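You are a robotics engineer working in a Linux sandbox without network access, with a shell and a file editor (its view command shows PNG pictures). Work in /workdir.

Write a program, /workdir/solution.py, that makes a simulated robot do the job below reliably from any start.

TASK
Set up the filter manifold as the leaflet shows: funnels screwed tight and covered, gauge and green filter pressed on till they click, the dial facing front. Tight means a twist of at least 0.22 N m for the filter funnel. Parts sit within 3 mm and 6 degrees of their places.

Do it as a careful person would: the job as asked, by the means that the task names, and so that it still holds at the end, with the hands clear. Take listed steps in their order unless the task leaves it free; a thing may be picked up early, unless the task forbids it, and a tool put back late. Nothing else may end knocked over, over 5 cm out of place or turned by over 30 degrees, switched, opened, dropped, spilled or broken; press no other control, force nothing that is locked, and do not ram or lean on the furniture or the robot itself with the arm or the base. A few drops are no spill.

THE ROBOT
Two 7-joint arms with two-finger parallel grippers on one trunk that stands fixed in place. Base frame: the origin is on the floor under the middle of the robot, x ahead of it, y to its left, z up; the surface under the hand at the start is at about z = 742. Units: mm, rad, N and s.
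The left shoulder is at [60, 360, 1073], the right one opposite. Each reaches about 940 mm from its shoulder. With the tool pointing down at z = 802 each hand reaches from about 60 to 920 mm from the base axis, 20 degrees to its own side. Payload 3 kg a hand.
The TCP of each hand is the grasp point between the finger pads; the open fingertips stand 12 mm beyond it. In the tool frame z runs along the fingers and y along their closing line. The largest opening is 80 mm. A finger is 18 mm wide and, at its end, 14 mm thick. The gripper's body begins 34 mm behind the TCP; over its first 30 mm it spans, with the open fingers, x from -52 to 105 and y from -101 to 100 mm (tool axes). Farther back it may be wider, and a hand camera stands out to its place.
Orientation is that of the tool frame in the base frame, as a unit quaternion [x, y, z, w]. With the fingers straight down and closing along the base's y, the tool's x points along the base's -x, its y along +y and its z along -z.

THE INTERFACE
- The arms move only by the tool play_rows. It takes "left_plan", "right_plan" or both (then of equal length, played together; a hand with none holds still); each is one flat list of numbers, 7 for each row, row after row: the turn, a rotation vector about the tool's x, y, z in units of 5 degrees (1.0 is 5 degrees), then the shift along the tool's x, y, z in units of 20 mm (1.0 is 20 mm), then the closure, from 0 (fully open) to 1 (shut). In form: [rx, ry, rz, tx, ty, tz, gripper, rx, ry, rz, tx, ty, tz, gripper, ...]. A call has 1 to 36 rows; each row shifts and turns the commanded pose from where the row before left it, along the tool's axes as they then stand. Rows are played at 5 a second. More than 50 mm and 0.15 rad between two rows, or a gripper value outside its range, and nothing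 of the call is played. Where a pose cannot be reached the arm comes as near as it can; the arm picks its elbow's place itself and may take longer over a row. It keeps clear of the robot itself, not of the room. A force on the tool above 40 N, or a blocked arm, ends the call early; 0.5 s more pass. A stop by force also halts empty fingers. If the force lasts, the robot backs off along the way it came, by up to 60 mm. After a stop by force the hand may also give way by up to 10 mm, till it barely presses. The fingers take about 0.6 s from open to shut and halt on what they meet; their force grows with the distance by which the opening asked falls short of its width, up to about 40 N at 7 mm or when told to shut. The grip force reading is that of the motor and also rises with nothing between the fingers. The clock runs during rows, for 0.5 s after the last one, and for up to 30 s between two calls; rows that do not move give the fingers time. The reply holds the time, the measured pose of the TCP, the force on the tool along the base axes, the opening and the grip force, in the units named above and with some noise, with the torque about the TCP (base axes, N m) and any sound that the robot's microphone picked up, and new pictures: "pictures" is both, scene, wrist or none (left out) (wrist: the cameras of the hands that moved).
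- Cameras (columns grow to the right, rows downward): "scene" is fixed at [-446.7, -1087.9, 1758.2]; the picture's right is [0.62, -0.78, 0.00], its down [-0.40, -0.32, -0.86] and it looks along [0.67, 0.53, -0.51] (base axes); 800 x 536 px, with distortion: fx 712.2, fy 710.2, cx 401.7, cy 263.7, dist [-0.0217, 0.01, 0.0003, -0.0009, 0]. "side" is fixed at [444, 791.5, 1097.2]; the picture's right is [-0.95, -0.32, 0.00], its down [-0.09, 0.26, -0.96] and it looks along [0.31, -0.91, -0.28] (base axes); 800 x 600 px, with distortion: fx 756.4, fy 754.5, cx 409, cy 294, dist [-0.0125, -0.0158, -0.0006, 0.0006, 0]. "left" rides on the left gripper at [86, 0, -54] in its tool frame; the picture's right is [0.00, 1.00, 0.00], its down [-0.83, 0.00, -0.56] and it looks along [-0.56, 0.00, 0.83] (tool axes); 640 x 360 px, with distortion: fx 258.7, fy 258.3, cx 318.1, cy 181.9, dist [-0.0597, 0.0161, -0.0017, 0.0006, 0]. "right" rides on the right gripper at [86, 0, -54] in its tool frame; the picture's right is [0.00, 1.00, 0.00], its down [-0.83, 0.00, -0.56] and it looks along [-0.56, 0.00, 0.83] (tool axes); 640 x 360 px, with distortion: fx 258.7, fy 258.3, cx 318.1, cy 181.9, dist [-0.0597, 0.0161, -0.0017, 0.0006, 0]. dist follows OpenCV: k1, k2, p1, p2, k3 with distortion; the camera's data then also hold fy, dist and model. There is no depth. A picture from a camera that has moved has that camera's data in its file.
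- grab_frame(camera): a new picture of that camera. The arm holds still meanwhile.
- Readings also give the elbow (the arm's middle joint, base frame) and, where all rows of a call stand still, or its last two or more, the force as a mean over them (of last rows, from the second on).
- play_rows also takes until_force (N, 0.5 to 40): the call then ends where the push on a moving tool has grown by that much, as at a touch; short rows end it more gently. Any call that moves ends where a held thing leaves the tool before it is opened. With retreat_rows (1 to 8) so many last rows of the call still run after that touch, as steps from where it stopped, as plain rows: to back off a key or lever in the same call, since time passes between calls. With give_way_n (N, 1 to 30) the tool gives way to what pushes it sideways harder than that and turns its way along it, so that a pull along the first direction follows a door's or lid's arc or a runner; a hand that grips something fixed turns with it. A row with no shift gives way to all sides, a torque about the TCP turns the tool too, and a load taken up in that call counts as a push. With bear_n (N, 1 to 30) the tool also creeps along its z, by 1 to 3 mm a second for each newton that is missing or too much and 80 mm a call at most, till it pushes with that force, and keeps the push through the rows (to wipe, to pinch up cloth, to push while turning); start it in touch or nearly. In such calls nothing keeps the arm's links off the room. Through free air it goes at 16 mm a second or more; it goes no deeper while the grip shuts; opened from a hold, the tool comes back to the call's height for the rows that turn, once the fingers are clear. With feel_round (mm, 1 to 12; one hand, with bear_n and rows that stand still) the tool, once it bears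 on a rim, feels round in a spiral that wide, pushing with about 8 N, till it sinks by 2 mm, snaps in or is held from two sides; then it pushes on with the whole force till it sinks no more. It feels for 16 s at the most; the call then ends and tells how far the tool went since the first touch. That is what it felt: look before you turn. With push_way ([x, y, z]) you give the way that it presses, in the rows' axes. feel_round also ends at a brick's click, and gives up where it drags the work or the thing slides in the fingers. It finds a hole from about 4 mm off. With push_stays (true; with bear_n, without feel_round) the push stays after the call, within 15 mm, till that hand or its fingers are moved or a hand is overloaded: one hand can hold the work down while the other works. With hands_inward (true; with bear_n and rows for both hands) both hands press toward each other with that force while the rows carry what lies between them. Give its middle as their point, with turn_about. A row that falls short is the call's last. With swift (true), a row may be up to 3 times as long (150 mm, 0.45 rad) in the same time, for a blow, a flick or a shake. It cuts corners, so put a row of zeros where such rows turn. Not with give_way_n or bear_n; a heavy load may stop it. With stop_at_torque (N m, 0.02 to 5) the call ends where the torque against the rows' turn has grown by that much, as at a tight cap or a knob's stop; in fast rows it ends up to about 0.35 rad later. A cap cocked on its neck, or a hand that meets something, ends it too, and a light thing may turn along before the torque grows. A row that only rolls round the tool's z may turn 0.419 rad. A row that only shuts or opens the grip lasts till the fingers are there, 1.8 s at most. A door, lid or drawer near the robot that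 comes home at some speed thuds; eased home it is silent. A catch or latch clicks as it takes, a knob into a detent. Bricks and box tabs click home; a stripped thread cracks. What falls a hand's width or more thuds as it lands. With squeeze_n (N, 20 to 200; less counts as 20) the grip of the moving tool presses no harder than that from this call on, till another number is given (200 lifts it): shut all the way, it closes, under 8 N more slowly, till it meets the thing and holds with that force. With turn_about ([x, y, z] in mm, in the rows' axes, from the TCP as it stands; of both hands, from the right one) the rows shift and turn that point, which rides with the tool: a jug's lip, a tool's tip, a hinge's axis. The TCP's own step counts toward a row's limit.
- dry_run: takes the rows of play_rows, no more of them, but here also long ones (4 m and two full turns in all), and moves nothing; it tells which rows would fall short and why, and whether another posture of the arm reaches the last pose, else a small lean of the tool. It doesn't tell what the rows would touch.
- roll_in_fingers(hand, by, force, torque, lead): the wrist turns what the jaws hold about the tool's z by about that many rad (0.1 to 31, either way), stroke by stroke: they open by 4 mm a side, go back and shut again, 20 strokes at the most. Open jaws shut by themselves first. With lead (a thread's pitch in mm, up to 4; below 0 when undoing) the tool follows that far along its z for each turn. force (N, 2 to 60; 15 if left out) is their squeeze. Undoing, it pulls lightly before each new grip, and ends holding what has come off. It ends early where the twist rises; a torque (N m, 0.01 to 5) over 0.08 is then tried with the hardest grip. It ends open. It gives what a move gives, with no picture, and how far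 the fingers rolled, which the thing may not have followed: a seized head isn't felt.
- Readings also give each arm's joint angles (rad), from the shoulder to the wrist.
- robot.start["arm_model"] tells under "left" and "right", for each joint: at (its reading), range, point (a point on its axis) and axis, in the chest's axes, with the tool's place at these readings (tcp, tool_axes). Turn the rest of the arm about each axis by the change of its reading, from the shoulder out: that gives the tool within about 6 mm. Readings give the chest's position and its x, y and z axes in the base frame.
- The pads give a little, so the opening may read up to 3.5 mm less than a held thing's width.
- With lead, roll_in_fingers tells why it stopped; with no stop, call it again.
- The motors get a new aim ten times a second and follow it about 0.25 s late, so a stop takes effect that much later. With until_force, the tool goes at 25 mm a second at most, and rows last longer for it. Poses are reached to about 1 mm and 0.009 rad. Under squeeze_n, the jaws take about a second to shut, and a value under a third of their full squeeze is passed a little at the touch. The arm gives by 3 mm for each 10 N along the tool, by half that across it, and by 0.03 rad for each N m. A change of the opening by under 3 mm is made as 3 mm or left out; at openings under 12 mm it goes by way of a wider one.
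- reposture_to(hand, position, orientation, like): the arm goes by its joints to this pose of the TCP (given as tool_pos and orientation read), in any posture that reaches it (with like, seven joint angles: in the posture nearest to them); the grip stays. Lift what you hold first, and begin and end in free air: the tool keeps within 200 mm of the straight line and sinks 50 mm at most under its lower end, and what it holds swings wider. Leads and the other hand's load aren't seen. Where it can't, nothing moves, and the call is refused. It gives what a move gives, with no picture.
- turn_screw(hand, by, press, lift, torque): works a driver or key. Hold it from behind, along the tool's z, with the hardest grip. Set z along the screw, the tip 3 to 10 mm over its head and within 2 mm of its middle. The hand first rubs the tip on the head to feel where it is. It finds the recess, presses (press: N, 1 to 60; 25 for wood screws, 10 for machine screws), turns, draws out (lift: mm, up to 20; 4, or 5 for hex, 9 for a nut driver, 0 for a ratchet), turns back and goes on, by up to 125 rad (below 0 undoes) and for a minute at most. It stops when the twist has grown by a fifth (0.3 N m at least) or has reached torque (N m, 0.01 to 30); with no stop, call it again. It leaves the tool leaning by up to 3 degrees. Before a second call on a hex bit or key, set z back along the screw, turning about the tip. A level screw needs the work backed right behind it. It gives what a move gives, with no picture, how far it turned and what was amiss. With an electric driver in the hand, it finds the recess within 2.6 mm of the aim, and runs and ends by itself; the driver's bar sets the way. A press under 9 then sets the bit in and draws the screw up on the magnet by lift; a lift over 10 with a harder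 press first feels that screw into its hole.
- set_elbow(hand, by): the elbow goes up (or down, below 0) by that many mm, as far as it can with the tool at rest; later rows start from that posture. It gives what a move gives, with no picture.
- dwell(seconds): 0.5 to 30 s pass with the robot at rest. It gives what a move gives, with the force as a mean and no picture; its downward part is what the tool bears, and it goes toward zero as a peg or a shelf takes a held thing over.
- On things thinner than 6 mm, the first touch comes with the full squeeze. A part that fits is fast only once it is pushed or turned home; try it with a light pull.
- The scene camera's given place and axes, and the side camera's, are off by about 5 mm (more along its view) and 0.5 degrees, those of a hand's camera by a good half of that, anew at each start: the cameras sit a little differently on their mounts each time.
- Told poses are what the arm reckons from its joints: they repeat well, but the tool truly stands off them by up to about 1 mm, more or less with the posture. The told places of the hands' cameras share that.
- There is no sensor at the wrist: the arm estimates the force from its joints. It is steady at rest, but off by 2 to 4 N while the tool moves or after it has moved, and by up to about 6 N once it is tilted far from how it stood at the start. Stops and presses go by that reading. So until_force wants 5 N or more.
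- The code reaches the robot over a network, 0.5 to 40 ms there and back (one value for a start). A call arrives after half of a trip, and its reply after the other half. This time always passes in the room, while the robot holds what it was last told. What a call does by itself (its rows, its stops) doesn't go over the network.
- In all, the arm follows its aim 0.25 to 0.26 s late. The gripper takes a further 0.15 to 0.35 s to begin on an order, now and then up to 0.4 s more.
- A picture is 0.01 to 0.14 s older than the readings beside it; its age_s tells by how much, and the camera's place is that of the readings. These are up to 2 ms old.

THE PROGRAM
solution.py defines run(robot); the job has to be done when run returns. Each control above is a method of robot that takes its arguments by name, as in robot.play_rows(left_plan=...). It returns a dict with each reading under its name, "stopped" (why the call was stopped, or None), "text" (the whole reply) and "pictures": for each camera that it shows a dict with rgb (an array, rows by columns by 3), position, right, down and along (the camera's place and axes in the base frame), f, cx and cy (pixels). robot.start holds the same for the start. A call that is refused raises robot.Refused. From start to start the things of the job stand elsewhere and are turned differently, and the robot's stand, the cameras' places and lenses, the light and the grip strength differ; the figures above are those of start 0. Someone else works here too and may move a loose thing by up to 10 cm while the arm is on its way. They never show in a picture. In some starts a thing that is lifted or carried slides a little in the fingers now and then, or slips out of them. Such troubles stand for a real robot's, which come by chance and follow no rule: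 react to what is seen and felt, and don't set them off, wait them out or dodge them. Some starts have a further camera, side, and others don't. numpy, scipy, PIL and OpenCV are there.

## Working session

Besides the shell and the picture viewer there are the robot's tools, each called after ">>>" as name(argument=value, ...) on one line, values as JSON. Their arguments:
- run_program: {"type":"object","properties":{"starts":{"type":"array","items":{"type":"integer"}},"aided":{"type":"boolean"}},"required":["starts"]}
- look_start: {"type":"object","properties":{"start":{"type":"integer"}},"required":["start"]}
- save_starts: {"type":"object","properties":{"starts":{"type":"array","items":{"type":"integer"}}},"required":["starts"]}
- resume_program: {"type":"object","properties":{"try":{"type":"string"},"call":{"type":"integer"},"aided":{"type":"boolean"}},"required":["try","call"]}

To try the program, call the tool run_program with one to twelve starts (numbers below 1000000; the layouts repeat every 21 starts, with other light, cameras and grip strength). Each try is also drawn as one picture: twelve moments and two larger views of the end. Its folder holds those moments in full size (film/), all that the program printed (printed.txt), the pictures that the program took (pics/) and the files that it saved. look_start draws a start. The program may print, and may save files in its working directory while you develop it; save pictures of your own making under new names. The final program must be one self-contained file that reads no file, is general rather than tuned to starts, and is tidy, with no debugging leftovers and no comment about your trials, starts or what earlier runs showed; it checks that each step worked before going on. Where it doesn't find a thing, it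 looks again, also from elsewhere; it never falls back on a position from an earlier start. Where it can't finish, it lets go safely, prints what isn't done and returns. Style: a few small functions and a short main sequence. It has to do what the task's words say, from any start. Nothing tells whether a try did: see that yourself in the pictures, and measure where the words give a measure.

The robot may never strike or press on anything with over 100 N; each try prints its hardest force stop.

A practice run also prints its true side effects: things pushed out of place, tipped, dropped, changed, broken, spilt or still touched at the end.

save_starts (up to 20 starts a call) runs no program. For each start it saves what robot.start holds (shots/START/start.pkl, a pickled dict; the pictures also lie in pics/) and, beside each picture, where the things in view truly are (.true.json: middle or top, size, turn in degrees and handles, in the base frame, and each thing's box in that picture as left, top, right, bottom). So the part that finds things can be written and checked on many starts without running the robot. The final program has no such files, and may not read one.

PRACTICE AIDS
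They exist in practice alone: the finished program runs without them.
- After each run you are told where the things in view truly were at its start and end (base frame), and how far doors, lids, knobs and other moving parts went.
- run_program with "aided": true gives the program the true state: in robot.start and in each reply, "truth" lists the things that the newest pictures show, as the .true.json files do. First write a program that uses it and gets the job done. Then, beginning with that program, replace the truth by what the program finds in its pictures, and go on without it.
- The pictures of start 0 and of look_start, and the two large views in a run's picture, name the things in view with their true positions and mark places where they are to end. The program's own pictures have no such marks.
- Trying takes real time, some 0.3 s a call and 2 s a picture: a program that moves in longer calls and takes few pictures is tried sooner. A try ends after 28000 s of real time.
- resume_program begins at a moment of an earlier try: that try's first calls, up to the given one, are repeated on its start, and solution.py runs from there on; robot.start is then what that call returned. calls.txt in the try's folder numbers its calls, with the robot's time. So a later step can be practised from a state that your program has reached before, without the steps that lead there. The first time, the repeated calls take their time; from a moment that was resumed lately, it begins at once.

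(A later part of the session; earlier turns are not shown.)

>>> run_program(starts=[0,2,4,15], aided=true)

```text
start 0: the program ran to its end; ended at 735 s after 294 calls; force stops 0; side effects: none; picture: runs/013_start0/film.png
truly, at the start (base frame, mm): membrane support middle [655.0, 263.0, 760.0], turned -91.0 degrees; funnel cover middle [622.0, -488.0, 760.0], turned -95.0 degrees; membrane support middle [755.0, 261.0, 760.0], turned -91.0 degrees; funnel cover middle [722.0, -496.0, 760.0], turned -95.0 degrees; membrane support middle [855.0, 259.0, 760.0], turned -91.0 degrees; funnel cover middle [821.0, -505.0, 760.0], turned -95.0 degrees; filter funnel middle [631.0, -378.0, 786.0], turned -95.0 degrees; filter funnel middle [731.0, -387.0, 786.0], turned -95.0 degrees; filter funnel middle [831.0, -395.0, 786.0], turned -95.0 degrees; vacuum gauge middle [688.0, 158.0, 779.0], turned -91.0 degrees; pump guard filter middle [818.0, 155.0, 770.0], turned -91.0 degrees; membrane tray middle [754.0, 206.0, 752.0], turned -91.0 degrees; white plug middle [668.0, 391.0, 749.0], turned -3.0 degrees; green plug middle [633.0, 393.0, 749.0], turned -3.0 degrees; red plug middle [701.0, 389.0, 749.0], turned -3.0 degrees; yellow plug middle [731.0, 387.0, 749.0], turned -3.0 degrees
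truly, at the end (base frame, mm): membrane support middle [618.0, -42.0, 755.0], turned 95.0 degrees; funnel cover middle [822.0, -48.0, 909.0], turned -70.0 degrees; membrane support middle [816.0, -129.0, 829.0], turned -107.0 degrees; funnel cover middle [816.0, -129.0, 909.0], turned -80.0 degrees; membrane support middle [810.0, -210.0, 829.0], turned -109.0 degrees; funnel cover middle [821.0, -507.0, 760.0], turned -96.0 degrees; filter funnel middle [823.0, -48.0, 862.0], turned -16.0 degrees; filter funnel middle [816.0, -129.0, 862.0], turned -21.0 degrees; filter funnel middle [810.0, -211.0, 862.0], turned -20.0 degrees; vacuum gauge middle [828.0, 22.0, 831.0], turned -94.0 degrees; pump guard filter middle [696.0, -239.0, 763.0], turned -31.0 degrees; filter manifold middle [816.0, -129.0, 787.0], turned -94.0 degrees; green plug middle [633.0, 393.0, 749.0], turned -3.0 degrees; white plug middle [668.0, 391.0, 749.0], turned -3.0 degrees; red plug middle [701.0, 389.0, 749.0], turned -3.0 degrees; yellow plug middle [731.0, 387.0, 749.0], turned -3.0 degrees
over r t 708.1 [ 816.1 -128.5  939.8] d [-0.9  0.5 -0. ] [-0.1 -0.4  0.5] F [-0.3, 0.1, 0.9] T [0.08, -0.2, 0.12] o 16.8 39.8 
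## inhand cover [ 3.3 -0.3 11.4] 0 -80.0
282 hover cover r t 709.2 [ 817.7 -128.9  932.3] d [-0.3  0.1  0.3] [ 0.  -0.3  0.5] F [0.2, -0.3, 2.0] T [-0.03, 0.01, 0.05] o 16.8 40.1 
## inhand cover [ 2.7  0.  11. ] 0 -80.0
283 touch cover r t 712.0 [ 816.7 -128.8  920.6] d [-0.3  0.2  2.1] [ 0.  -0.3  0.5] F [0.0, 0.3, 4.1] T [-0.08, 0.17, 0.21] o 16.8 40.0 
## inhand cover [ 2.8 -0.1 11.3] 0 -80.0
## touch cover [ 0.   0.  -2.2]
284 open cover r t 713.3 [ 816.8 -128.8  918.4] d [-0.2  0.2 -0.1] [ 0.  -0.3  0.5] F [0.24, 0.17, 1.96] T [-0.03, -0.02, 0.14] o 28.1 0.0 
285 done cover r t 714.7 [ 816.2 -128.3  977. ] d [-0.8  0.7  0.5] [ 0.  -0.3  0.5] F [0.1, 0.2, -0.7] T [-0.01, 0.02, 0.07] o 28.1 0.0 
## placed cover [ 0.   0.  -2.2] 0 14.0
## plan cover right 1.2 10 [  0.   -5.   37.5 661.9] [  1.2   5.    7.6 643.9]
286 over cover r t 719.9 [ 824.3 -505.   840.9] d [3.3 0.  1.1] [-0.1  0.   0.9] F [-1.5, 0.2, -0.7] T [0.14, -0.26, 0.02] o 39.9 0.0 
287 near cover r t 721.2 [ 824.3 -505.2  797.8] d [ 3.3 -0.2  1. ] [-0.1 -0.1  0.4] F [-0.7, 0.3, 0.2] T [-0.09, -0.21, -0.03] o 39.9 0.1 
288 at cover r t 722.6 [ 821.4 -504.8  772.3] d [3.7 0.  1.4] [-0.1 -0.1  0.4] F [-0.6, 0.6, 2.1] T [-0.04, -0.09, 0.24] o 39.9 0.2 
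289 grip cover r t 723.9 [ 821.5 -504.8  772.3] d [3.8 0.  1.4] [-0.1 -0.1  0.4] F [-0.55, 0.56, 2.32] T [-0.05, -0.1, 0.23] o 16.8 39.7 
## inhand cover [ 2.6 -0.2 12. ] 0 -95.0
290 lift cover r t 725.3 [ 821.4 -504.9  793.9] d [ 3.7 -0.1  1. ] [-0.1 -0.1  0.4] F [-0.2, 1.6, -1.1] T [-0.15, -0.1, -0.02] o 16.8 40.0 
291 above cover r t 726.6 [ 820.4 -504.7  902.6] d [  10.1 -294.4  -60.4] [-0.  -0.1 -9.7] F [0.0, 0.6, 0.2] T [0.03, -0.1, 0.1] o 0.0 31.2 ['stopped in row 4 (right hand): the held thing left the tool; the commanded pose is now the measured one']
292 lost r t 730.0 [ 740.8 -504.8 1001.8] d [ 0.4 -0.1 -0.2] [-0.1 -0.1 -0.2] F [-0.59, 0.45, 0.72] T [-0.13, -0.05, -0.03] o 0.0 30.5 
## TROUBLE LOST {'name': 'funnel cover', 'centre': [821.0, -507.0, 760.0], 'size': [60.0, 60.0, 29.0], 'yaw': -96.0, 'tilt': 0, 'foot_top_z': [746.0, 775.0]}
## ALL DONE
293 park r t 731.9 [ 519.4 -430.3 1042.5] d [-0.6 -0.3  0.5] [-0.1 -0.2 -0.2] F [0.5, -0.1, 0.3] T [0.25, -0.01, -0.03] o 0.0 31.0 
294 final r t 734.9 [ 678.7 -110.3 1021.8] d [-1.3 -0.3 -0.2] [-0.2 -0.1 -0.1] F [-1.0, -0.7, 0.1] T [0.22, -0.1, -0.02] o 0.0 31.6

start 2: the program ran to its end; ended at 774 s after 314 calls; force stops 0; side effects: none; picture: runs/013_start2/film.png
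truly, at the start (base frame, mm): membrane support middle [653.0, 191.0, 760.0], turned -95.0 degrees; funnel cover middle [613.0, -556.0, 760.0], turned -96.0 degrees; membrane support middle [753.0, 183.0, 760.0], turned -95.0 degrees; funnel cover middle [712.0, -566.0, 760.0], turned -96.0 degrees; membrane support middle [852.0, 174.0, 760.0], turned -95.0 degrees; funnel cover middle [812.0, -577.0, 760.0], turned -96.0 degrees; filter funnel middle [625.0, -446.0, 786.0], turned -96.0 degrees; filter funnel middle [724.0, -457.0, 786.0], turned -96.0 degrees; filter funnel middle [823.0, -467.0, 786.0], turned -96.0 degrees; vacuum gauge middle [679.0, 84.0, 779.0], turned -95.0 degrees; pump guard filter middle [809.0, 73.0, 770.0], turned -95.0 degrees; green plug middle [650.0, 325.0, 749.0], turned -6.0 degrees; membrane tray middle [748.0, 128.0, 752.0], turned -95.0 degrees; white plug middle [685.0, 322.0, 749.0], turned -6.0 degrees; red plug middle [718.0, 318.0, 749.0], turned -6.0 degrees; yellow plug middle [749.0, 315.0, 749.0], turned -6.0 degrees
truly, at the end (base frame, mm): membrane support middle [817.0, -123.0, 829.0], turned -116.0 degrees; funnel cover middle [817.0, -123.0, 909.0], turned -76.0 degrees; membrane support middle [808.0, -204.0, 829.0], turned -115.0 degrees; funnel cover middle [808.0, -204.0, 909.0], turned -81.0 degrees; membrane support middle [799.0, -285.0, 829.0], turned -91.0 degrees; funnel cover middle [799.0, -285.0, 909.0], turned -81.0 degrees; filter funnel middle [817.0, -123.0, 862.0], turned -15.0 degrees; filter funnel middle [808.0, -204.0, 862.0], turned -13.0 degrees; filter funnel middle [799.0, -286.0, 862.0], turned 6.0 degrees; vacuum gauge middle [825.0, -53.0, 832.0], turned -96.0 degrees; pump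 guard filter middle [791.0, -355.0, 822.0], turned -79.0 degrees; filter manifold middle [808.0, -204.0, 787.0], turned -96.0 degrees; green plug middle [650.0, 325.0, 749.0], turned -6.0 degrees; white plug middle [685.0, 322.0, 749.0], turned -6.0 degrees; red plug middle [718.0, 318.0, 749.0], turned -6.0 degrees; membrane tray middle [748.0, 128.0, 752.0], turned -95.0 degrees
[ 0.   0.  -2.2]
300 open cover r t 744.8 [ 807.1 -203.7  919.9] d [-0.9  0.3  0.7] [-0.1  0.   0.2] F [-1.82, 1.05, 0.59] T [-0.02, -0.21, -0.08] o 28.0 0.1 
301 done cover r t 746.1 [ 806.9 -203.8  978. ] d [-1.1  0.2  0.8] [-0.1  0.   0.2] F [-2.4, 1.3, -2.6] T [0.0, -0.31, -0.19] o 28.0 0.0 
## placed cover [ 0.   0.  -2.2] 0 15.0
## plan cover right 1.2 10 [  0.  -10.   37.5 669.8] [  1.2   5.    7.6 621.9]
302 over cover r t 751.1 [ 814.  -577.   840.5] d [2.  0.  0.7] [0.3 0.1 0.5] F [-1.5, 1.3, -0.5] T [-0.04, -0.28, -0.16] o 40.0 0.0 
303 near cover r t 752.5 [ 813.8 -577.7  797.4] d [ 1.8 -0.7  0.6] [0.3 0.1 0.5] F [-3.6, 1.0, 1.4] T [-0.13, -0.34, -0.02] o 40.0 0.0 
304 at cover r t 753.9 [ 811.2 -577.1  772.5] d [ 1.  -0.8  1.2] [0.3 0.1 0.5] F [-3.0, -0.2, 0.1] T [0.12, -0.36, -0.04] o 40.0 0.0 
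305 grip cover r t 755.3 [ 811.2 -577.2  772.5] d [ 1.  -0.9  1.2] [0.3 0.1 0.5] F [-2.92, -0.22, 0.13] T [0.1, -0.34, -0.04] o 17.0 29.6 
## inhand cover [ 1.2  0.3 11.5] 0 -96.0
306 lift cover r t 756.7 [ 811.4 -576.3  793.9] d [1.2 0.  0.6] [0.3 0.1 0.5] F [-2.5, -0.3, -1.6] T [0.04, -0.34, -0.03] o 17.0 30.0 
307 above cover r t 760.8 [ 798.5 -285.2  963.6] d [-1.  -0.1  0.6] [-0.3  0.1  0.5] F [-3.33, 1.54, -2.39] T [-0.07, -0.64, -0.03] o 17.0 30.3 
## inhand cover [ 1.5  0.2 11.5] 0 -81.0
308 hover cover r t 762.4 [ 799.2 -285.2  940.6] d [-0.8 -0.1  0.8] [-0.3  0.1  0.5] F [-2.9, 1.6, -1.1] T [-0.15, -0.39, -0.13] o 17.0 29.7 
## inhand cover [ 1.2  0.2 11.6] 0 -81.0
309 hover cover r t 763.6 [ 798.9 -285.2  932.4] d [-0.5 -0.   0.7] [-0.1  0.1  0.5] F [-2.0, 1.5, -1.0] T [-0.14, -0.26, -0.05] o 17.0 30.1 
## inhand cover [ 0.9  0.1 11.4] 0 -81.0
310 touch cover r t 766.2 [ 798.4 -284.9  921.3] d [-0.5  0.3  2.8] [-0.   0.1  0.5] F [-2.0, 0.5, 2.4] T [0.05, -0.36, -0.09] o 17.0 30.1 
## inhand cover [ 1.5 -0.2 12.2] 0 -81.0
## touch cover [-0.5  0.1 -2.2]
311 open cover r t 767.4 [ 797.9 -285.9  919.3] d [-1.  -0.7  0.8] [-0.   0.1  0.5] F [-2.62, 1.56, 0.96] T [-0.17, -0.43, -0.04] o 28.0 0.1 
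312 done cover r t 768.8 [ 798.4 -285.1  977.7] d [-0.5  0.1  1.2] [-0.   0.1  0.4] F [-0.7, 2.1, 0.0] T [-0.12, -0.15, -0.12] o 28.0 0.1 
## placed cover [-0.5  0.1 -2.2] 0 15.0
## ALL DONE
313 park r t 771.1 [ 520.5 -431.9 1042.8] d [ 0.5 -1.9  0.8] [-0.2 -0.1  0.2] F [-0.5, 0.6, 1.3] T [-0.06, -0.16, -0.08] o 28.0 0.1 
314 final r t 774.2 [ 677.5 -111.1 1022.5] d [-2.5 -1.1  0.5] [-0.2 -0.1  0.2] F [-2.4, 0.7, -1.2] T [0.11, -0.36, -0.18] o 28.0 0.1

start 4: the program ran to its end; ended at 791 s after 331 calls; force stops 0; side effects: none; picture: runs/013_start4/film.png
truly, at the start (base frame, mm): membrane support middle [608.0, 294.0, 750.0], turned -89.0 degrees; funnel cover middle [631.0, -450.0, 750.0], turned -88.0 degrees; membrane support middle [708.0, 295.0, 750.0], turned -89.0 degrees; funnel cover middle [730.0, -446.0, 750.0], turned -88.0 degrees; membrane support middle [808.0, 297.0, 750.0], turned -89.0 degrees; funnel cover middle [830.0, -442.0, 750.0], turned -88.0 degrees; filter funnel middle [626.0, -340.0, 776.0], turned -88.0 degrees; filter funnel middle [726.0, -336.0, 776.0], turned -88.0 degrees; filter funnel middle [826.0, -333.0, 776.0], turned -88.0 degrees; vacuum gauge middle [645.0, 189.0, 769.0], turned -89.0 degrees; pump guard filter middle [775.0, 191.0, 760.0], turned -89.0 degrees; filter manifold middle [819.0, -72.0, 777.0], turned -89.0 degrees; funnel tray middle [728.0, -391.0, 739.0], turned -88.0 degrees; green plug middle [594.0, 434.0, 739.0], turned 1.0 degrees; white plug middle [629.0, 434.0, 739.0], turned 1.0 degrees; red plug middle [662.0, 435.0, 739.0], turned 1.0 degrees
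truly, at the end (base frame, mm): membrane support middle [827.0, 9.0, 819.0], turned -89.0 degrees; funnel cover middle [825.0, 9.0, 899.0], turned -57.0 degrees; membrane support middle [828.0, -73.0, 819.0], turned -110.0 degrees; funnel cover middle [826.0, -73.0, 899.0], turned -63.0 degrees; membrane support middle [829.0, -155.0, 819.0], turned -90.0 degrees; funnel cover middle [829.0, -155.0, 899.0], turned -78.0 degrees; filter funnel middle [826.0, 9.0, 852.0], turned -25.0 degrees; filter funnel middle [827.0, -73.0, 852.0], turned -11.0 degrees; filter funnel middle [829.0, -155.0, 852.0], turned -24.0 degrees; vacuum gauge middle [825.0, 79.0, 821.0], turned -89.0 degrees; pump guard filter middle [830.0, -225.0, 812.0], turned -85.0 degrees; filter manifold middle [827.0, -73.0, 777.0], turned -89.0 degrees; green plug middle [594.0, 434.0, 739.0], turned 1.0 degrees; white plug middle [629.0, 434.0, 739.0], turned 1.0 degrees; red plug middle [662.0, 435.0, 739.0], turned 1.0 degrees; yellow plug middle [693.0, 435.0, 739.0], turned 1.0 degrees
[ 2.2 -0.5 11.4] 0 -63.0
## touch cover [-1.   0.  -2.2]
317 open cover r t 760.8 [824.6 -72.5 908.8] d [-2.4 -0.5 -1. ] [ 0.1 -0.2  0.6] F [-0.5, -0.11, 1.34] T [0.04, -0.3, 0.08] o 27.8 0.1 
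318 done cover r t 762.1 [824.2 -72.1 967.3] d [-2.8 -0.1 -0.5] [ 0.1 -0.1  0.6] F [-0.8, 0.6, -2.6] T [0.06, -0.23, -0.07] o 27.8 0.1 
## placed cover [-1.   0.  -2.2] 0 26.0
## plan cover right 1.2 10 [  0.   -5.   37.5 663.2] [  1.2   5.    7.6 674. ]
319 over cover r t 767.4 [ 831.6 -442.4  827.7] d [ 1.6 -0.4 -2.1] [0.4 0.1 0.8] F [-2.2, 1.4, 1.4] T [-0.14, -0.23, -0.02] o 39.8 0.0 
320 near cover r t 768.7 [ 831.4 -442.8  784.6] d [ 1.4  0.2 -2.2] [0.4 0.1 0.8] F [0.1, 0.0, 0.6] T [0.06, -0.05, 0.09] o 39.8 0.0 
321 at cover r t 770.1 [ 830.5 -443.3  762.6] d [ 1.9 -0.1 -1.5] [ 0.4 -0.   0.8] F [-1.4, 1.4, 0.8] T [-0.08, -0.17, 0.04] o 39.8 0.1 
322 grip cover r t 771.4 [ 830.5 -443.3  762.6] d [ 1.9 -0.1 -1.5] [ 0.3 -0.   0.8] F [-1.38, 1.32, 0.76] T [-0.1, -0.17, 0.04] o 16.8 28.5 
## inhand cover [ 2.6 -0.8 12.3] 0 -88.0
323 lift cover r t 772.8 [ 829.8 -443.3  783.9] d [ 1.2 -0.1 -2.2] [0.4 0.1 0.8] F [-0.4, 1.9, -1.6] T [-0.17, -0.11, 0.01] o 16.8 29.3 
324 above cover r t 776.9 [ 826.8 -154.8  952.5] d [-1.6 -0.3 -0.5] [0.2 0.1 0.7] F [-1.04, 0.99, -2.54] T [0.06, -0.19, -0.07] o 16.8 28.9 
## inhand cover [ 2.1 -1.3 12.3] 0 -78.0
325 hover cover r t 778.5 [ 828.  -153.6  930.5] d [-1.8 -0.6 -0.7] [0.2 0.1 0.7] F [0.1, 0.5, -0.2] T [0.02, -0.06, 0.04] o 16.8 28.8 
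## inhand cover [ 2.2 -0.4 12.3] 0 -78.0
326 hover cover r t 779.6 [ 828.3 -153.9  922.4] d [-2.  -0.4 -0.9] [0.2 0.1 0.7] F [0.0, 0.6, 0.5] T [0.03, 0.03, 0.11] o 16.8 29.1 
## inhand cover [ 2.4 -0.1 12.2] 0 -78.0
327 touch cover r t 782.2 [ 829.  -154.7  911.6] d [-1.7 -0.7  1.1] [0.3 0.1 0.7] F [-0.3, 1.8, 2.4] T [0.01, -0.05, 0.01] o 16.8 29.6 
## inhand cover [ 2.2 -0.4 12.4] 0 -78.0
## touch cover [ 0.6 -0.5 -2.2]
328 open cover r t 783.6 [ 828.9 -155.   909.6] d [-1.8 -1.  -0.9] [0.3 0.1 0.6] F [-1.51, 1.17, 0.68] T [0.11, -0.27, 0.1] o 27.8 0.0 
329 done cover r t 784.9 [ 828.9 -154.7  968.3] d [-1.8 -0.7 -0.2] [0.3 0.1 0.7] F [-0.2, 2.1, -2.3] T [-0.04, -0.07, -0.02] o 27.8 0.1 
## placed cover [ 0.6 -0.5 -2.2] 0 11.0
## ALL DONE
330 park r t 787.6 [ 521.6 -434.1 1030.9] d [ 1.6 -4.1 -1.1] [ 0.  -0.2  0.9] F [0.2, 1.2, 2.1] T [-0.11, 0.01, 0.0] o 27.8 0.0 
331 final r t 790.6 [ 677.6 -112.4 1012. ] d [-2.4 -2.4 -0. ] [-0.  -0.1  0.9] F [0.3, 1.8, 0.6] T [-0.2, -0.07, 0.02] o 27.8 0.0

start 15: the program ran to its end; ended at 799 s after 345 calls; force stops 0; side effects: none; picture: runs/013_start15/film.png
truly, at the start (base frame, mm): membrane support middle [647.0, 302.0, 762.0], turned -88.0 degrees; funnel cover middle [669.0, -455.0, 762.0], turned -88.0 degrees; membrane support middle [747.0, 306.0, 762.0], turned -88.0 degrees; funnel cover middle [769.0, -451.0, 762.0], turned -88.0 degrees; membrane support middle [847.0, 310.0, 762.0], turned -88.0 degrees; funnel cover middle [869.0, -448.0, 762.0], turned -88.0 degrees; filter funnel middle [665.0, -345.0, 788.0], turned -88.0 degrees; filter funnel middle [765.0, -341.0, 788.0], turned -88.0 degrees; filter funnel middle [865.0, -338.0, 788.0], turned -88.0 degrees; vacuum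 gauge middle [686.0, 199.0, 781.0], turned -88.0 degrees; pump guard filter middle [816.0, 204.0, 772.0], turned -88.0 degrees; filter manifold middle [833.0, -72.0, 789.0], turned -87.0 degrees; green plug middle [590.0, 426.0, 751.0], turned 3.0 degrees; white plug middle [625.0, 428.0, 751.0], turned 3.0 degrees; funnel tray middle [767.0, -396.0, 751.0], turned -88.0 degrees; membrane tray middle [749.0, 251.0, 754.0], turned -88.0 degrees
truly, at the end (base frame, mm): membrane support middle [828.0, 6.0, 831.0], turned -83.0 degrees; funnel cover middle [828.0, 7.0, 911.0], turned -58.0 degrees; membrane support middle [833.0, -75.0, 831.0], turned -108.0 degrees; funnel cover middle [832.0, -76.0, 911.0], turned -62.0 degrees; membrane support middle [837.0, -156.0, 831.0], turned -77.0 degrees; funnel cover middle [836.0, -156.0, 911.0], turned -77.0 degrees; filter funnel middle [828.0, 7.0, 864.0], turned -25.0 degrees; filter funnel middle [832.0, -75.0, 864.0], turned -15.0 degrees; filter funnel middle [837.0, -157.0, 864.0], turned -33.0 degrees; vacuum gauge middle [825.0, 77.0, 833.0], turned -87.0 degrees; pump guard filter middle [840.0, -227.0, 824.0], turned -58.0 degrees; filter manifold middle [832.0, -75.0, 789.0], turned -87.0 degrees; green plug middle [590.0, 426.0, 751.0], turned 3.0 degrees; white plug middle [625.0, 428.0, 751.0], turned 3.0 degrees; red plug middle [658.0, 430.0, 751.0], turned 3.0 degrees; yellow plug middle [689.0, 431.0, 751.0], turned 3.0 degrees
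11.7] 0 -62.0
## touch cover [ 0.  -1.  -2.2]
331 open cover r t 769.0 [831.  -75.4 922.8] d [0.  0.6 2. ] [0.1 0.2 0.5] F [-0.93, -0.46, 1.09] T [0.05, -0.09, 0.21] o 27.8 0.0 
332 done cover r t 770.3 [830.1 -76.1 978.3] d [-0.9 -0.1 -0.5] [0.1 0.2 0.5] F [-1.2, 1.0, -1.0] T [-0.06, -0.15, -0.08] o 27.8 0.0 
## placed cover [ 0.  -1.  -2.2] 0 25.0
## plan cover right 7.9 15 [  3.1  -5.   28.4 686.1] [  2.8   5.    7.1 665.3]
333 over cover r t 775.6 [ 870.1 -447.2  841.3] d [ 1.1  0.8 -0.5] [0.1 0.1 0.2] F [-0.8, 0.3, 0.7] T [-0.12, 0.03, 0.12] o 39.7 0.1 
334 near cover r t 776.9 [ 870.3 -447.5  798.5] d [ 1.3  0.5 -0.3] [0.1 0.1 0.2] F [-2.7, -0.1, 0.9] T [-0.04, -0.23, 0.04] o 39.7 0.1 
335 at cover r t 778.3 [ 868.6 -448.1  773.6] d [ 0.9  0.4 -0.6] [0.1 0.2 0.2] F [-1.0, 0.3, 0.7] T [-0.04, -0.11, 0.04] o 39.7 0.1 
336 grip cover r t 779.6 [ 868.6 -448.1  773.4] d [ 0.9  0.4 -0.8] [0.1 0.2 0.2] F [-0.91, 0.31, 0.72] T [-0.03, -0.09, 0.04] o 16.6 34.2 
## inhand cover [ 2.5 -0.9 11.1] 0 -88.0
337 lift cover r t 780.9 [ 868.9 -448.1  795.4] d [ 1.2  0.4 -0.8] [0.1 0.2 0.2] F [-1.1, 0.1, -1.3] T [-0.03, -0.14, -0.15] o 16.6 34.2 
338 above cover r t 785.0 [ 836.2 -156.6  964.3] d [-0.1 -0.2 -0.7] [-0.   0.3  0.2] F [-2.15, 0.1, -0.85] T [-0.02, -0.22, 0.03] o 16.6 34.2 
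## inhand cover [ 2.1 -0.5 11.1] 0 -78.0
339 hover cover r t 786.6 [ 835.7 -155.7  941.6] d [ 0.2  0.1 -0.6] [-0.1  0.3  0.2] F [-1.4, 1.1, 1.0] T [-0.13, -0.1, 0.06] o 16.6 34.3 
## inhand cover [ 2.4 -0.3 10.3] 0 -78.0
340 hover cover r t 787.7 [ 835.8 -155.6  933.8] d [ 0.   0.6 -0.2] [-0.   0.3  0.2] F [-2.0, 0.7, 0.1] T [-0.05, -0.17, 0.13] o 16.6 33.8 
## inhand cover [ 2.6 -0.4 10.5] 0 -78.0
341 touch cover r t 790.3 [ 835.9 -155.7  922.2] d [-0.2  0.9  1.4] [0.  0.2 0.2] F [-1.7, 1.1, 2.8] T [-0.06, -0.24, 0.09] o 16.6 34.0 
## inhand cover [ 1.8 -0.4 11.1] 0 -78.0
## touch cover [ 0.7  0.4 -2.2]
342 open cover r t 791.6 [ 835.3 -156.2  921.4] d [-0.8  0.4  0.6] [-0.   0.3  0.2] F [-2.95, 0.55, 3.72] T [-0.06, -0.15, 0.08] o 27.8 0.0 
343 done cover r t 792.9 [ 836.  -155.9  978.7] d [-0.1  0.7 -0.1] [-0.   0.3  0.2] F [-1.1, -0.4, -0.6] T [-0.07, -0.29, 0.02] o 27.8 0.0 
## placed cover [-0.3  0.4 -2.2] 0 10.0
## ALL DONE
344 park r t 795.8 [ 520.7 -431.5 1044.1] d [ 0.7 -1.5  0.1] [0.1 0.  0.5] F [-0.8, -0.6, -0.9] T [0.13, -0.11, 0.09] o 27.8 0.0 
345 final r t 798.9 [ 679.  -110.5 1023.9] d [-1.  -0.5 -0.1] [0.2 0.1 0.5] F [-0.7, 0.6, -0.5] T [-0.02, -0.08, 0.0] o 27.8 0.2
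```

```bash
cd /workdir; for r in $(ls -d runs/* | tail -4); do echo == $r; grep '##' $r/printed.txt | grep -v 'inhand\|plan' | cut -c4-150 | tr '\n' ';'; echo; done
```

```text
== runs/013_start0
found 11 [ 821. -128.  742.] -3.0;touch gauge [ 0.  -0.8  1.2];snap [-2.1, 2.5, 17.9];placed gauge [ 0.  -0.8 -0.2] 0 0.0;touch filter [0. 0. 0.];placed filter [0. 0. 0.] 0 -8.0;TROUBLE toppled {'name': 'pump guard filter', 'centre': [661.0, -143.0, 764.0], 'size': [50.0, 50.0, 48.0], 'yaw': -115.0, 'tilt': 56, 'foot_top_z';touch support [0. 0. 0.];placed support [0. 0. 0.] 0 -13.0;TROUBLE grip;touch support [ 1. -1.  0.];placed support [ 1. -1.  0.] 0 -13.0;touch support [0. 0. 2.];placed support [0. 0. 0.] 0 -13.0;touch support [ 1. -1.  0.];placed support [ 1. -1.  0.] 0 -9.0;touch support [ 0.3 -0.6  2. ];placed support [ 0.3 -0.6  0. ] 0 -14.0;range [array([-35, -30, -25, -20, -15, -10,  -5,   0,   5,  10,  15,  20,  25,;touch funnel [-0.3 -0.4  0. ];screw 90 -105.0 85.0 0 False;screw 180 -105.0 85.0 0 False;screw 270 -105.0 85.0 0 False;screw 360 -105.0 85.0 0 False;screw 450 -107.0 82.0 0 False;screw 540 -107.0 82.0 0 False;screw 630 -107.0 82.0 0 False;screw 716 -15.0 80.0 0 True;screw 715 -15.0 80.0 0 True;placed funnel [0.7 0.6 0. ] 0 78.0;range [array([-40, -35, -30]), array([15, 20, 25, 30, 35, 40, 45, 50, 55, 60, 65, 70, 75, 80, 85])];touch funnel [0. 0. 0.];screw 69 -80.0 85.0 0 False;screw 139 -80.0 85.0 0 False;screw 209 -80.0 85.0 0 False;screw 278 -80.0 85.0 0 False;screw 347 0.0 83.0 0 False;screw 416 0.0 83.0 0 False;screw 486 0.0 83.0 0 False;screw 554 0.0 83.0 0 False;screw 623 0.0 83.0 0 False;screw 692 0.0 83.0 0 False;manifold moved [-2. -1.  0.] 0.0;screw 718 -17.0 80.0 0 True;manifold moved [0. 0. 0.] -1.0;screw 722 -21.0 80.0 0 True;placed funnel [0.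 0. 0.] 0 73.0;range [array([-40, -35, -30]), array([15, 20, 25, 30, 35, 40, 45, 50, 55, 60, 65, 70, 75, 80, 85])];touch funnel [-0.3 -0.7  0. ];screw 70 -82.0 85.0 0 False;screw 140 -82.0 85.0 0 False;screw 209 -82.0 85.0 0 False;screw 279 -82.0 85.0 0 False;screw 348 -1.0 83.0 0 False;screw 418 -1.0 83.0 0 False;screw 487 -1.0 83.0 0 False;screw 556 -1.0 83.0 0 False;screw 626 -1.0 83.0 0 False;screw 694 -1.0 83.0 0 False;screw 719 -18.0 80.0 0 True;screw 723 -20.0 80.0 0 True;placed funnel [-0.3 -0.7  0. ] 0 74.0;touch cover [ 0.3 -0.3 -2.2];placed cover [ 0.3 -0.3 -2.2] 0 24.0;touch cover [ 0.   0.  -2.2];placed cover [ 0.   0.  -2.2] 0 14.0;TROUBLE LOST {'name': 'funnel cover', 'centre': [821.0, -507.0, 760.0], 'size': [60.0, 60.0, 29.0], 'yaw': -96.0, 'tilt': 0, 'foot_top_z': [746.0, ;ALL DONE;
== runs/013_start15
found 11 [833. -72. 744.] 3.0;touch gauge [-0.   0.2  1.5];snap [-1.2, -0.5, 18.5];placed gauge [-0.   0.2 -0.2] 0 0.0;touch filter [ 1. -1.  0.];placed filter [ 1. -1.  0.] 0 4.0;touch filter [1.  0.8 1. ];snap [-4.9, -1.2, 21.6];placed filter [ 0.  -0.2  0. ] 0 29.0;touch support [1. 0. 0.];placed support [1. 0. 0.] 0 -11.0;touch support [ 0.3 -0.4  4. ];placed support [ 0.3 -0.4  0. ] 0 4.0;touch support [ 0. -1.  0.];placed support [ 0. -1.  0.] 0 -16.0;touch support [0. 0. 3.];placed support [0. 0. 0.] 0 -21.0;touch support [0. 0. 0.];placed support [0. 0. 0.] 0 -15.0;touch support [-0.3 -0.6  3. ];placed support [-0.3 -0.6  0. ] 0 10.0;range [array([-20, -15, -10,  -5,   0,   5,  10,  15,  20,  25,  30,  35,  40,;touch funnel [-0.7  0.6  0. ];screw 90 -107.0 85.0 0 False;screw 179 -107.0 85.0 0 False;screw 269 -107.0 85.0 0 False;screw 358 -107.0 85.0 0 False;screw 448 -107.0 82.0 0 False;screw 536 -107.0 82.0 0 False;screw 625 -107.0 82.0 0 False;screw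 713 -107.0 82.0 0 False;manifold moved [-2.  1.  0.] 1.0;screw 729 -24.0 80.0 0 True;screw 729 -25.0 80.0 0 True;placed funnel [0.7 0.7 0. ] 0 61.0;range [array([-40, -35, -30, -25, -20]), array([25, 30, 35, 40, 45, 50, 55, 60, 65, 70, 75, 80])];touch funnel [0. 0. 0.];screw 55 -63.0 85.0 0 False;screw 110 -63.0 85.0 0 False;screw 165 -63.0 85.0 0 False;screw 219 -63.0 85.0 0 False;screw 274 76.0 84.0 0 False;screw 329 76.0 84.0 0 False;screw 383 76.0 84.0 0 False;screw 437 76.0 84.0 0 False;screw 491 76.0 84.0 0 False;screw 546 76.0 84.0 0 False;screw 600 76.0 84.0 0 False;screw 654 76.0 84.0 0 False;screw 708 76.0 84.0 0 False;manifold moved [2. 0. 0.] 0.0;screw 714 -14.0 80.0 0 True;screw 714 -15.0 80.0 0 True;placed funnel [0. 0. 0.] 0 71.0;range [array([-40, -35, -30, -25, -20]), array([25, 30, 35, 40, 45, 50, 55, 60, 65, 70, 75, 80, 85])];touch funnel [ 0.3 -0.7  0. ];screw 60 -83.0 85.0 0 False;screw 120 -83.0 85.0 0 False;screw 180 -83.0 85.0 0 False;screw 239 -83.0 85.0 0 False;screw 299 36.0 83.0 0 False;screw 359 36.0 83.0 0 False;screw 419 36.0 83.0 0 False;screw 479 36.0 83.0 0 False;screw 539 36.0 83.0 0 False;screw 600 36.0 83.0 0 False;screw 660 36.0 83.0 0 False;screw 719 36.0 83.0 0 False;manifold moved [-1. -4.  0.] -1.0;screw 732 -31.0 80.0 0 True;screw 734 -33.0 80.0 0 True;placed funnel [ 0.7 -0.6  0. ] 0 54.0;touch cover [ 0.3  0.6 -2.2];placed cover [ 0.3  0.6 -2.2] 0 29.0;touch cover [ 0.  -1.  -2.2];placed cover [ 0.  -1.  -2.2] 0 25.0;touch cover [ 0.7  0.4 -2.2];placed cover [-0.3  0.4 -2.2] 0 10.0;ALL DONE;
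== runs/013_start2
found 11 [ 811. -205.  742.] -6.0;touch gauge [0.1 0.8 1.2];snap [-4.2, -0.7, 17.2];placed gauge [0.1 0.8 0.2] 0 0.0;touch filter [0.  0.  0.3];placed filter [0. 0. 0.] 0 -8.0;MOVED filter [  8. -57.   0.] {'name': 'pump guard filter', 'centre': [634.0, -187.0, 766.0], 'size': [50.0, 50.0, 48.0], 'yaw': -104.0, 'tilt': 0,;MOVED filter [  2. -19.   0.] {'name': 'pump guard filter', 'centre': [636.0, -206.0, 766.0], 'size': [50.0, 50.0, 48.0], 'yaw': -104.0, 'tilt': 0,;touch filter [0.9 0.2 1.3];snap [-6.2, 0.6, 21.2];placed filter [-0.1  0.2  0. ] 0 17.0;touch support [ 0.5 -0.1  4. ];placed support [ 0.5 -0.1  0. ] 0 -19.0;touch support [1. 0. 0.];placed support [1. 0. 0.] 0 -14.0;touch support [0. 0. 3.];placed support [0. 0. 0.] 0 -19.0;touch support [ 0. -1.  0.];placed support [ 0. -1.  0.] 0 -14.0;touch support [-0.5  0.1  2. ];placed support [-0.5  0.1  0. ] 0 6.0;range [array([-40, -35, -30, -25, -20, -15, -10,  -5,   0,   5,  10,  15,  20,;touch funnel [0.5 0.9 0. ];screw 90 -97.0 85.0 0 False;screw 180 -97.0 85.0 0 False;screw 270 -97.0 85.0 0 False;screw 360 -97.0 85.0 0 False;screw 450 -98.0 82.0 0 False;screw 540 -98.0 82.0 0 False;screw 630 -98.0 82.0 0 False;screw 719 -98.0 82.0 0 False;screw 739 -13.0 80.0 0 True;screw 744 -15.0 80.0 0 True;placed funnel [-0.5  0.9  0. ] 0 81.0;range [array([-40, -35, -30]), array([15, 20, 25, 30, 35, 40, 45, 50, 55, 60, 65, 70, 75, 80, 85])];touch funnel [0. 0. 0.];screw 70 -77.0 85.0 0 False;screw 140 -77.0 85.0 0 False;screw 210 -77.0 85.0 0 False;screw 280 -77.0 85.0 0 False;screw 350 2.0 83.0 0 False;screw 419 2.0 83.0 0 False;screw 488 2.0 83.0 0 False;screw 558 2.0 83.0 0 False;screw 627 2.0 83.0 0 False;screw 696 2.0 83.0 0 False;screw 722 -13.0 80.0 0 True;screw 722 -13.0 80.0 0 True;placed funnel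 [0. 0. 0.] 0 83.0;range [array([-40, -35, -30]), array([15, 20, 25, 30, 35, 40, 45, 50, 55, 60, 65, 70, 75, 80, 85])];touch funnel [-0.5 -0.9  0. ];screw 70 -57.0 85.0 0 False;screw 140 -57.0 85.0 0 False;screw 209 -57.0 85.0 0 False;screw 279 -57.0 85.0 0 False;screw 349 24.0 83.0 0 False;screw 418 24.0 83.0 0 False;screw 488 24.0 83.0 0 False;screw 557 24.0 83.0 0 False;screw 626 24.0 83.0 0 False;screw 695 24.0 83.0 0 False;screw 722 7.0 80.0 0 True;screw 722 6.0 80.0 0 True;placed funnel [-0.5 -0.9  0. ] 0 102.0;touch cover [ 0.5 -0.1 -2.2];placed cover [ 0.5 -0.1 -2.2] 0 20.0;touch cover [ 0.   0.  -2.2];placed cover [ 0.   0.  -2.2] 0 15.0;touch cover [-0.5  0.1 -2.2];placed cover [-0.5  0.1 -2.2] 0 15.0;ALL DONE;
== runs/013_start4
found 11 [819. -72. 732.] 1.0;touch gauge [0.7 0.  1.2];snap [-3.0, 2.2, 15.5];placed gauge [-0.3  0.  -0.2] 0 0.0;touch filter [0. 0. 0.];placed filter [0. 0. 0.] 0 -15.0;touch filter [ 0.3 -0.   1.3];snap [-8.9, -2.3, 18.2];placed filter [ 0.3 -0.   0. ] 0 5.0;touch support [1. 0. 0.];placed support [1. 0. 0.] 0 -15.0;touch support [0.4 0.5 4. ];placed support [0.4 0.5 0. ] 0 0.0;touch support [ 0. -1.  0.];placed support [ 0. -1.  0.] 0 -15.0;touch support [0. 0. 2.];placed support [0. 0. 0.] 0 -21.0;touch support [ 0. -1.  0.];placed support [ 0. -1.  0.] 0 -20.0;touch support [ 0.6 -0.5  2. ];placed support [ 0.6 -0.5  0. ] 0 0.0;range [array([-15, -10,  -5,   0,   5,  10,  15,  20,  25,  30,  35,  40,  45,;touch funnel [-0.6  0.5  0. ];screw 84 -102.0 85.0 0 False;screw 169 -102.0 85.0 0 False;screw 254 -102.0 85.0 0 False;screw 339 -102.0 85.0 0 False;manifold moved [2. 0. 0.] 0.0;screw 424 -82.0 82.0 0 False;screw 509 -82.0 82.0 0 False;screw 594 -82.0 82.0 0 False;screw 680 -82.0 82.0 0 False;manifold moved [ 0. -1.  0.] -1.0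;screw 731 -24.0 80.0 0 True;screw 732 -26.0 80.0 0 True;placed funnel [0.  0.5 0. ] 0 64.0;range [array([-40, -35, -30, -25]), array([20, 25, 30, 35, 40, 45, 50, 55, 60, 65, 70, 75, 80, 85])];touch funnel [0. 0. 0.];screw 65 -68.0 85.0 0 False;screw 129 -68.0 85.0 0 False;screw 194 -68.0 85.0 0 False;screw 259 -68.0 85.0 0 False;screw 324 31.0 83.0 0 False;screw 388 31.0 83.0 0 False;screw 453 31.0 83.0 0 False;screw 518 31.0 83.0 0 False;screw 583 31.0 83.0 0 False;screw 648 31.0 83.0 0 False;screw 713 31.0 83.0 0 False;manifold moved [3. 0. 0.] 0.0;screw 718 -9.0 80.0 0 True;screw 722 -12.0 80.0 0 True;placed funnel [0. 0. 0.] 0 78.0;range [array([-40, -35, -30, -25]), array([20, 25, 30, 35, 40, 45, 50, 55, 60, 65, 70, 75, 80, 85])];touch funnel [ 0.  -0.5  0. ];screw 65 -83.0 85.0 0 False;screw 130 -83.0 85.0 0 False;screw 194 -83.0 85.0 0 False;screw 259 -83.0 85.0 0 False;screw 324 16.0 83.0 0 False;screw 390 16.0 83.0 0 False;screw 455 16.0 83.0 0 False;screw 520 16.0 83.0 0 False;screw 585 16.0 83.0 0 False;screw 651 16.0 83.0 0 False;screw 716 16.0 83.0 0 False;manifold moved [ 1. -1.  0.] 1.0;screw 723 -24.0 80.0 0 True;screw 724 -24.0 80.0 0 True;placed funnel [ 0.6 -0.5  0. ] 0 65.0;touch cover [-0.6  0.5 -2.2];placed cover [-0.6  0.5 -2.2] 0 32.0;touch cover [-1.   0.  -2.2];placed cover [-1.   0.  -2.2] 0 26.0;touch cover [ 0.6 -0.5 -2.2];placed cover [ 0.6 -0.5 -2.2] 0 11.0;ALL DONE;
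```

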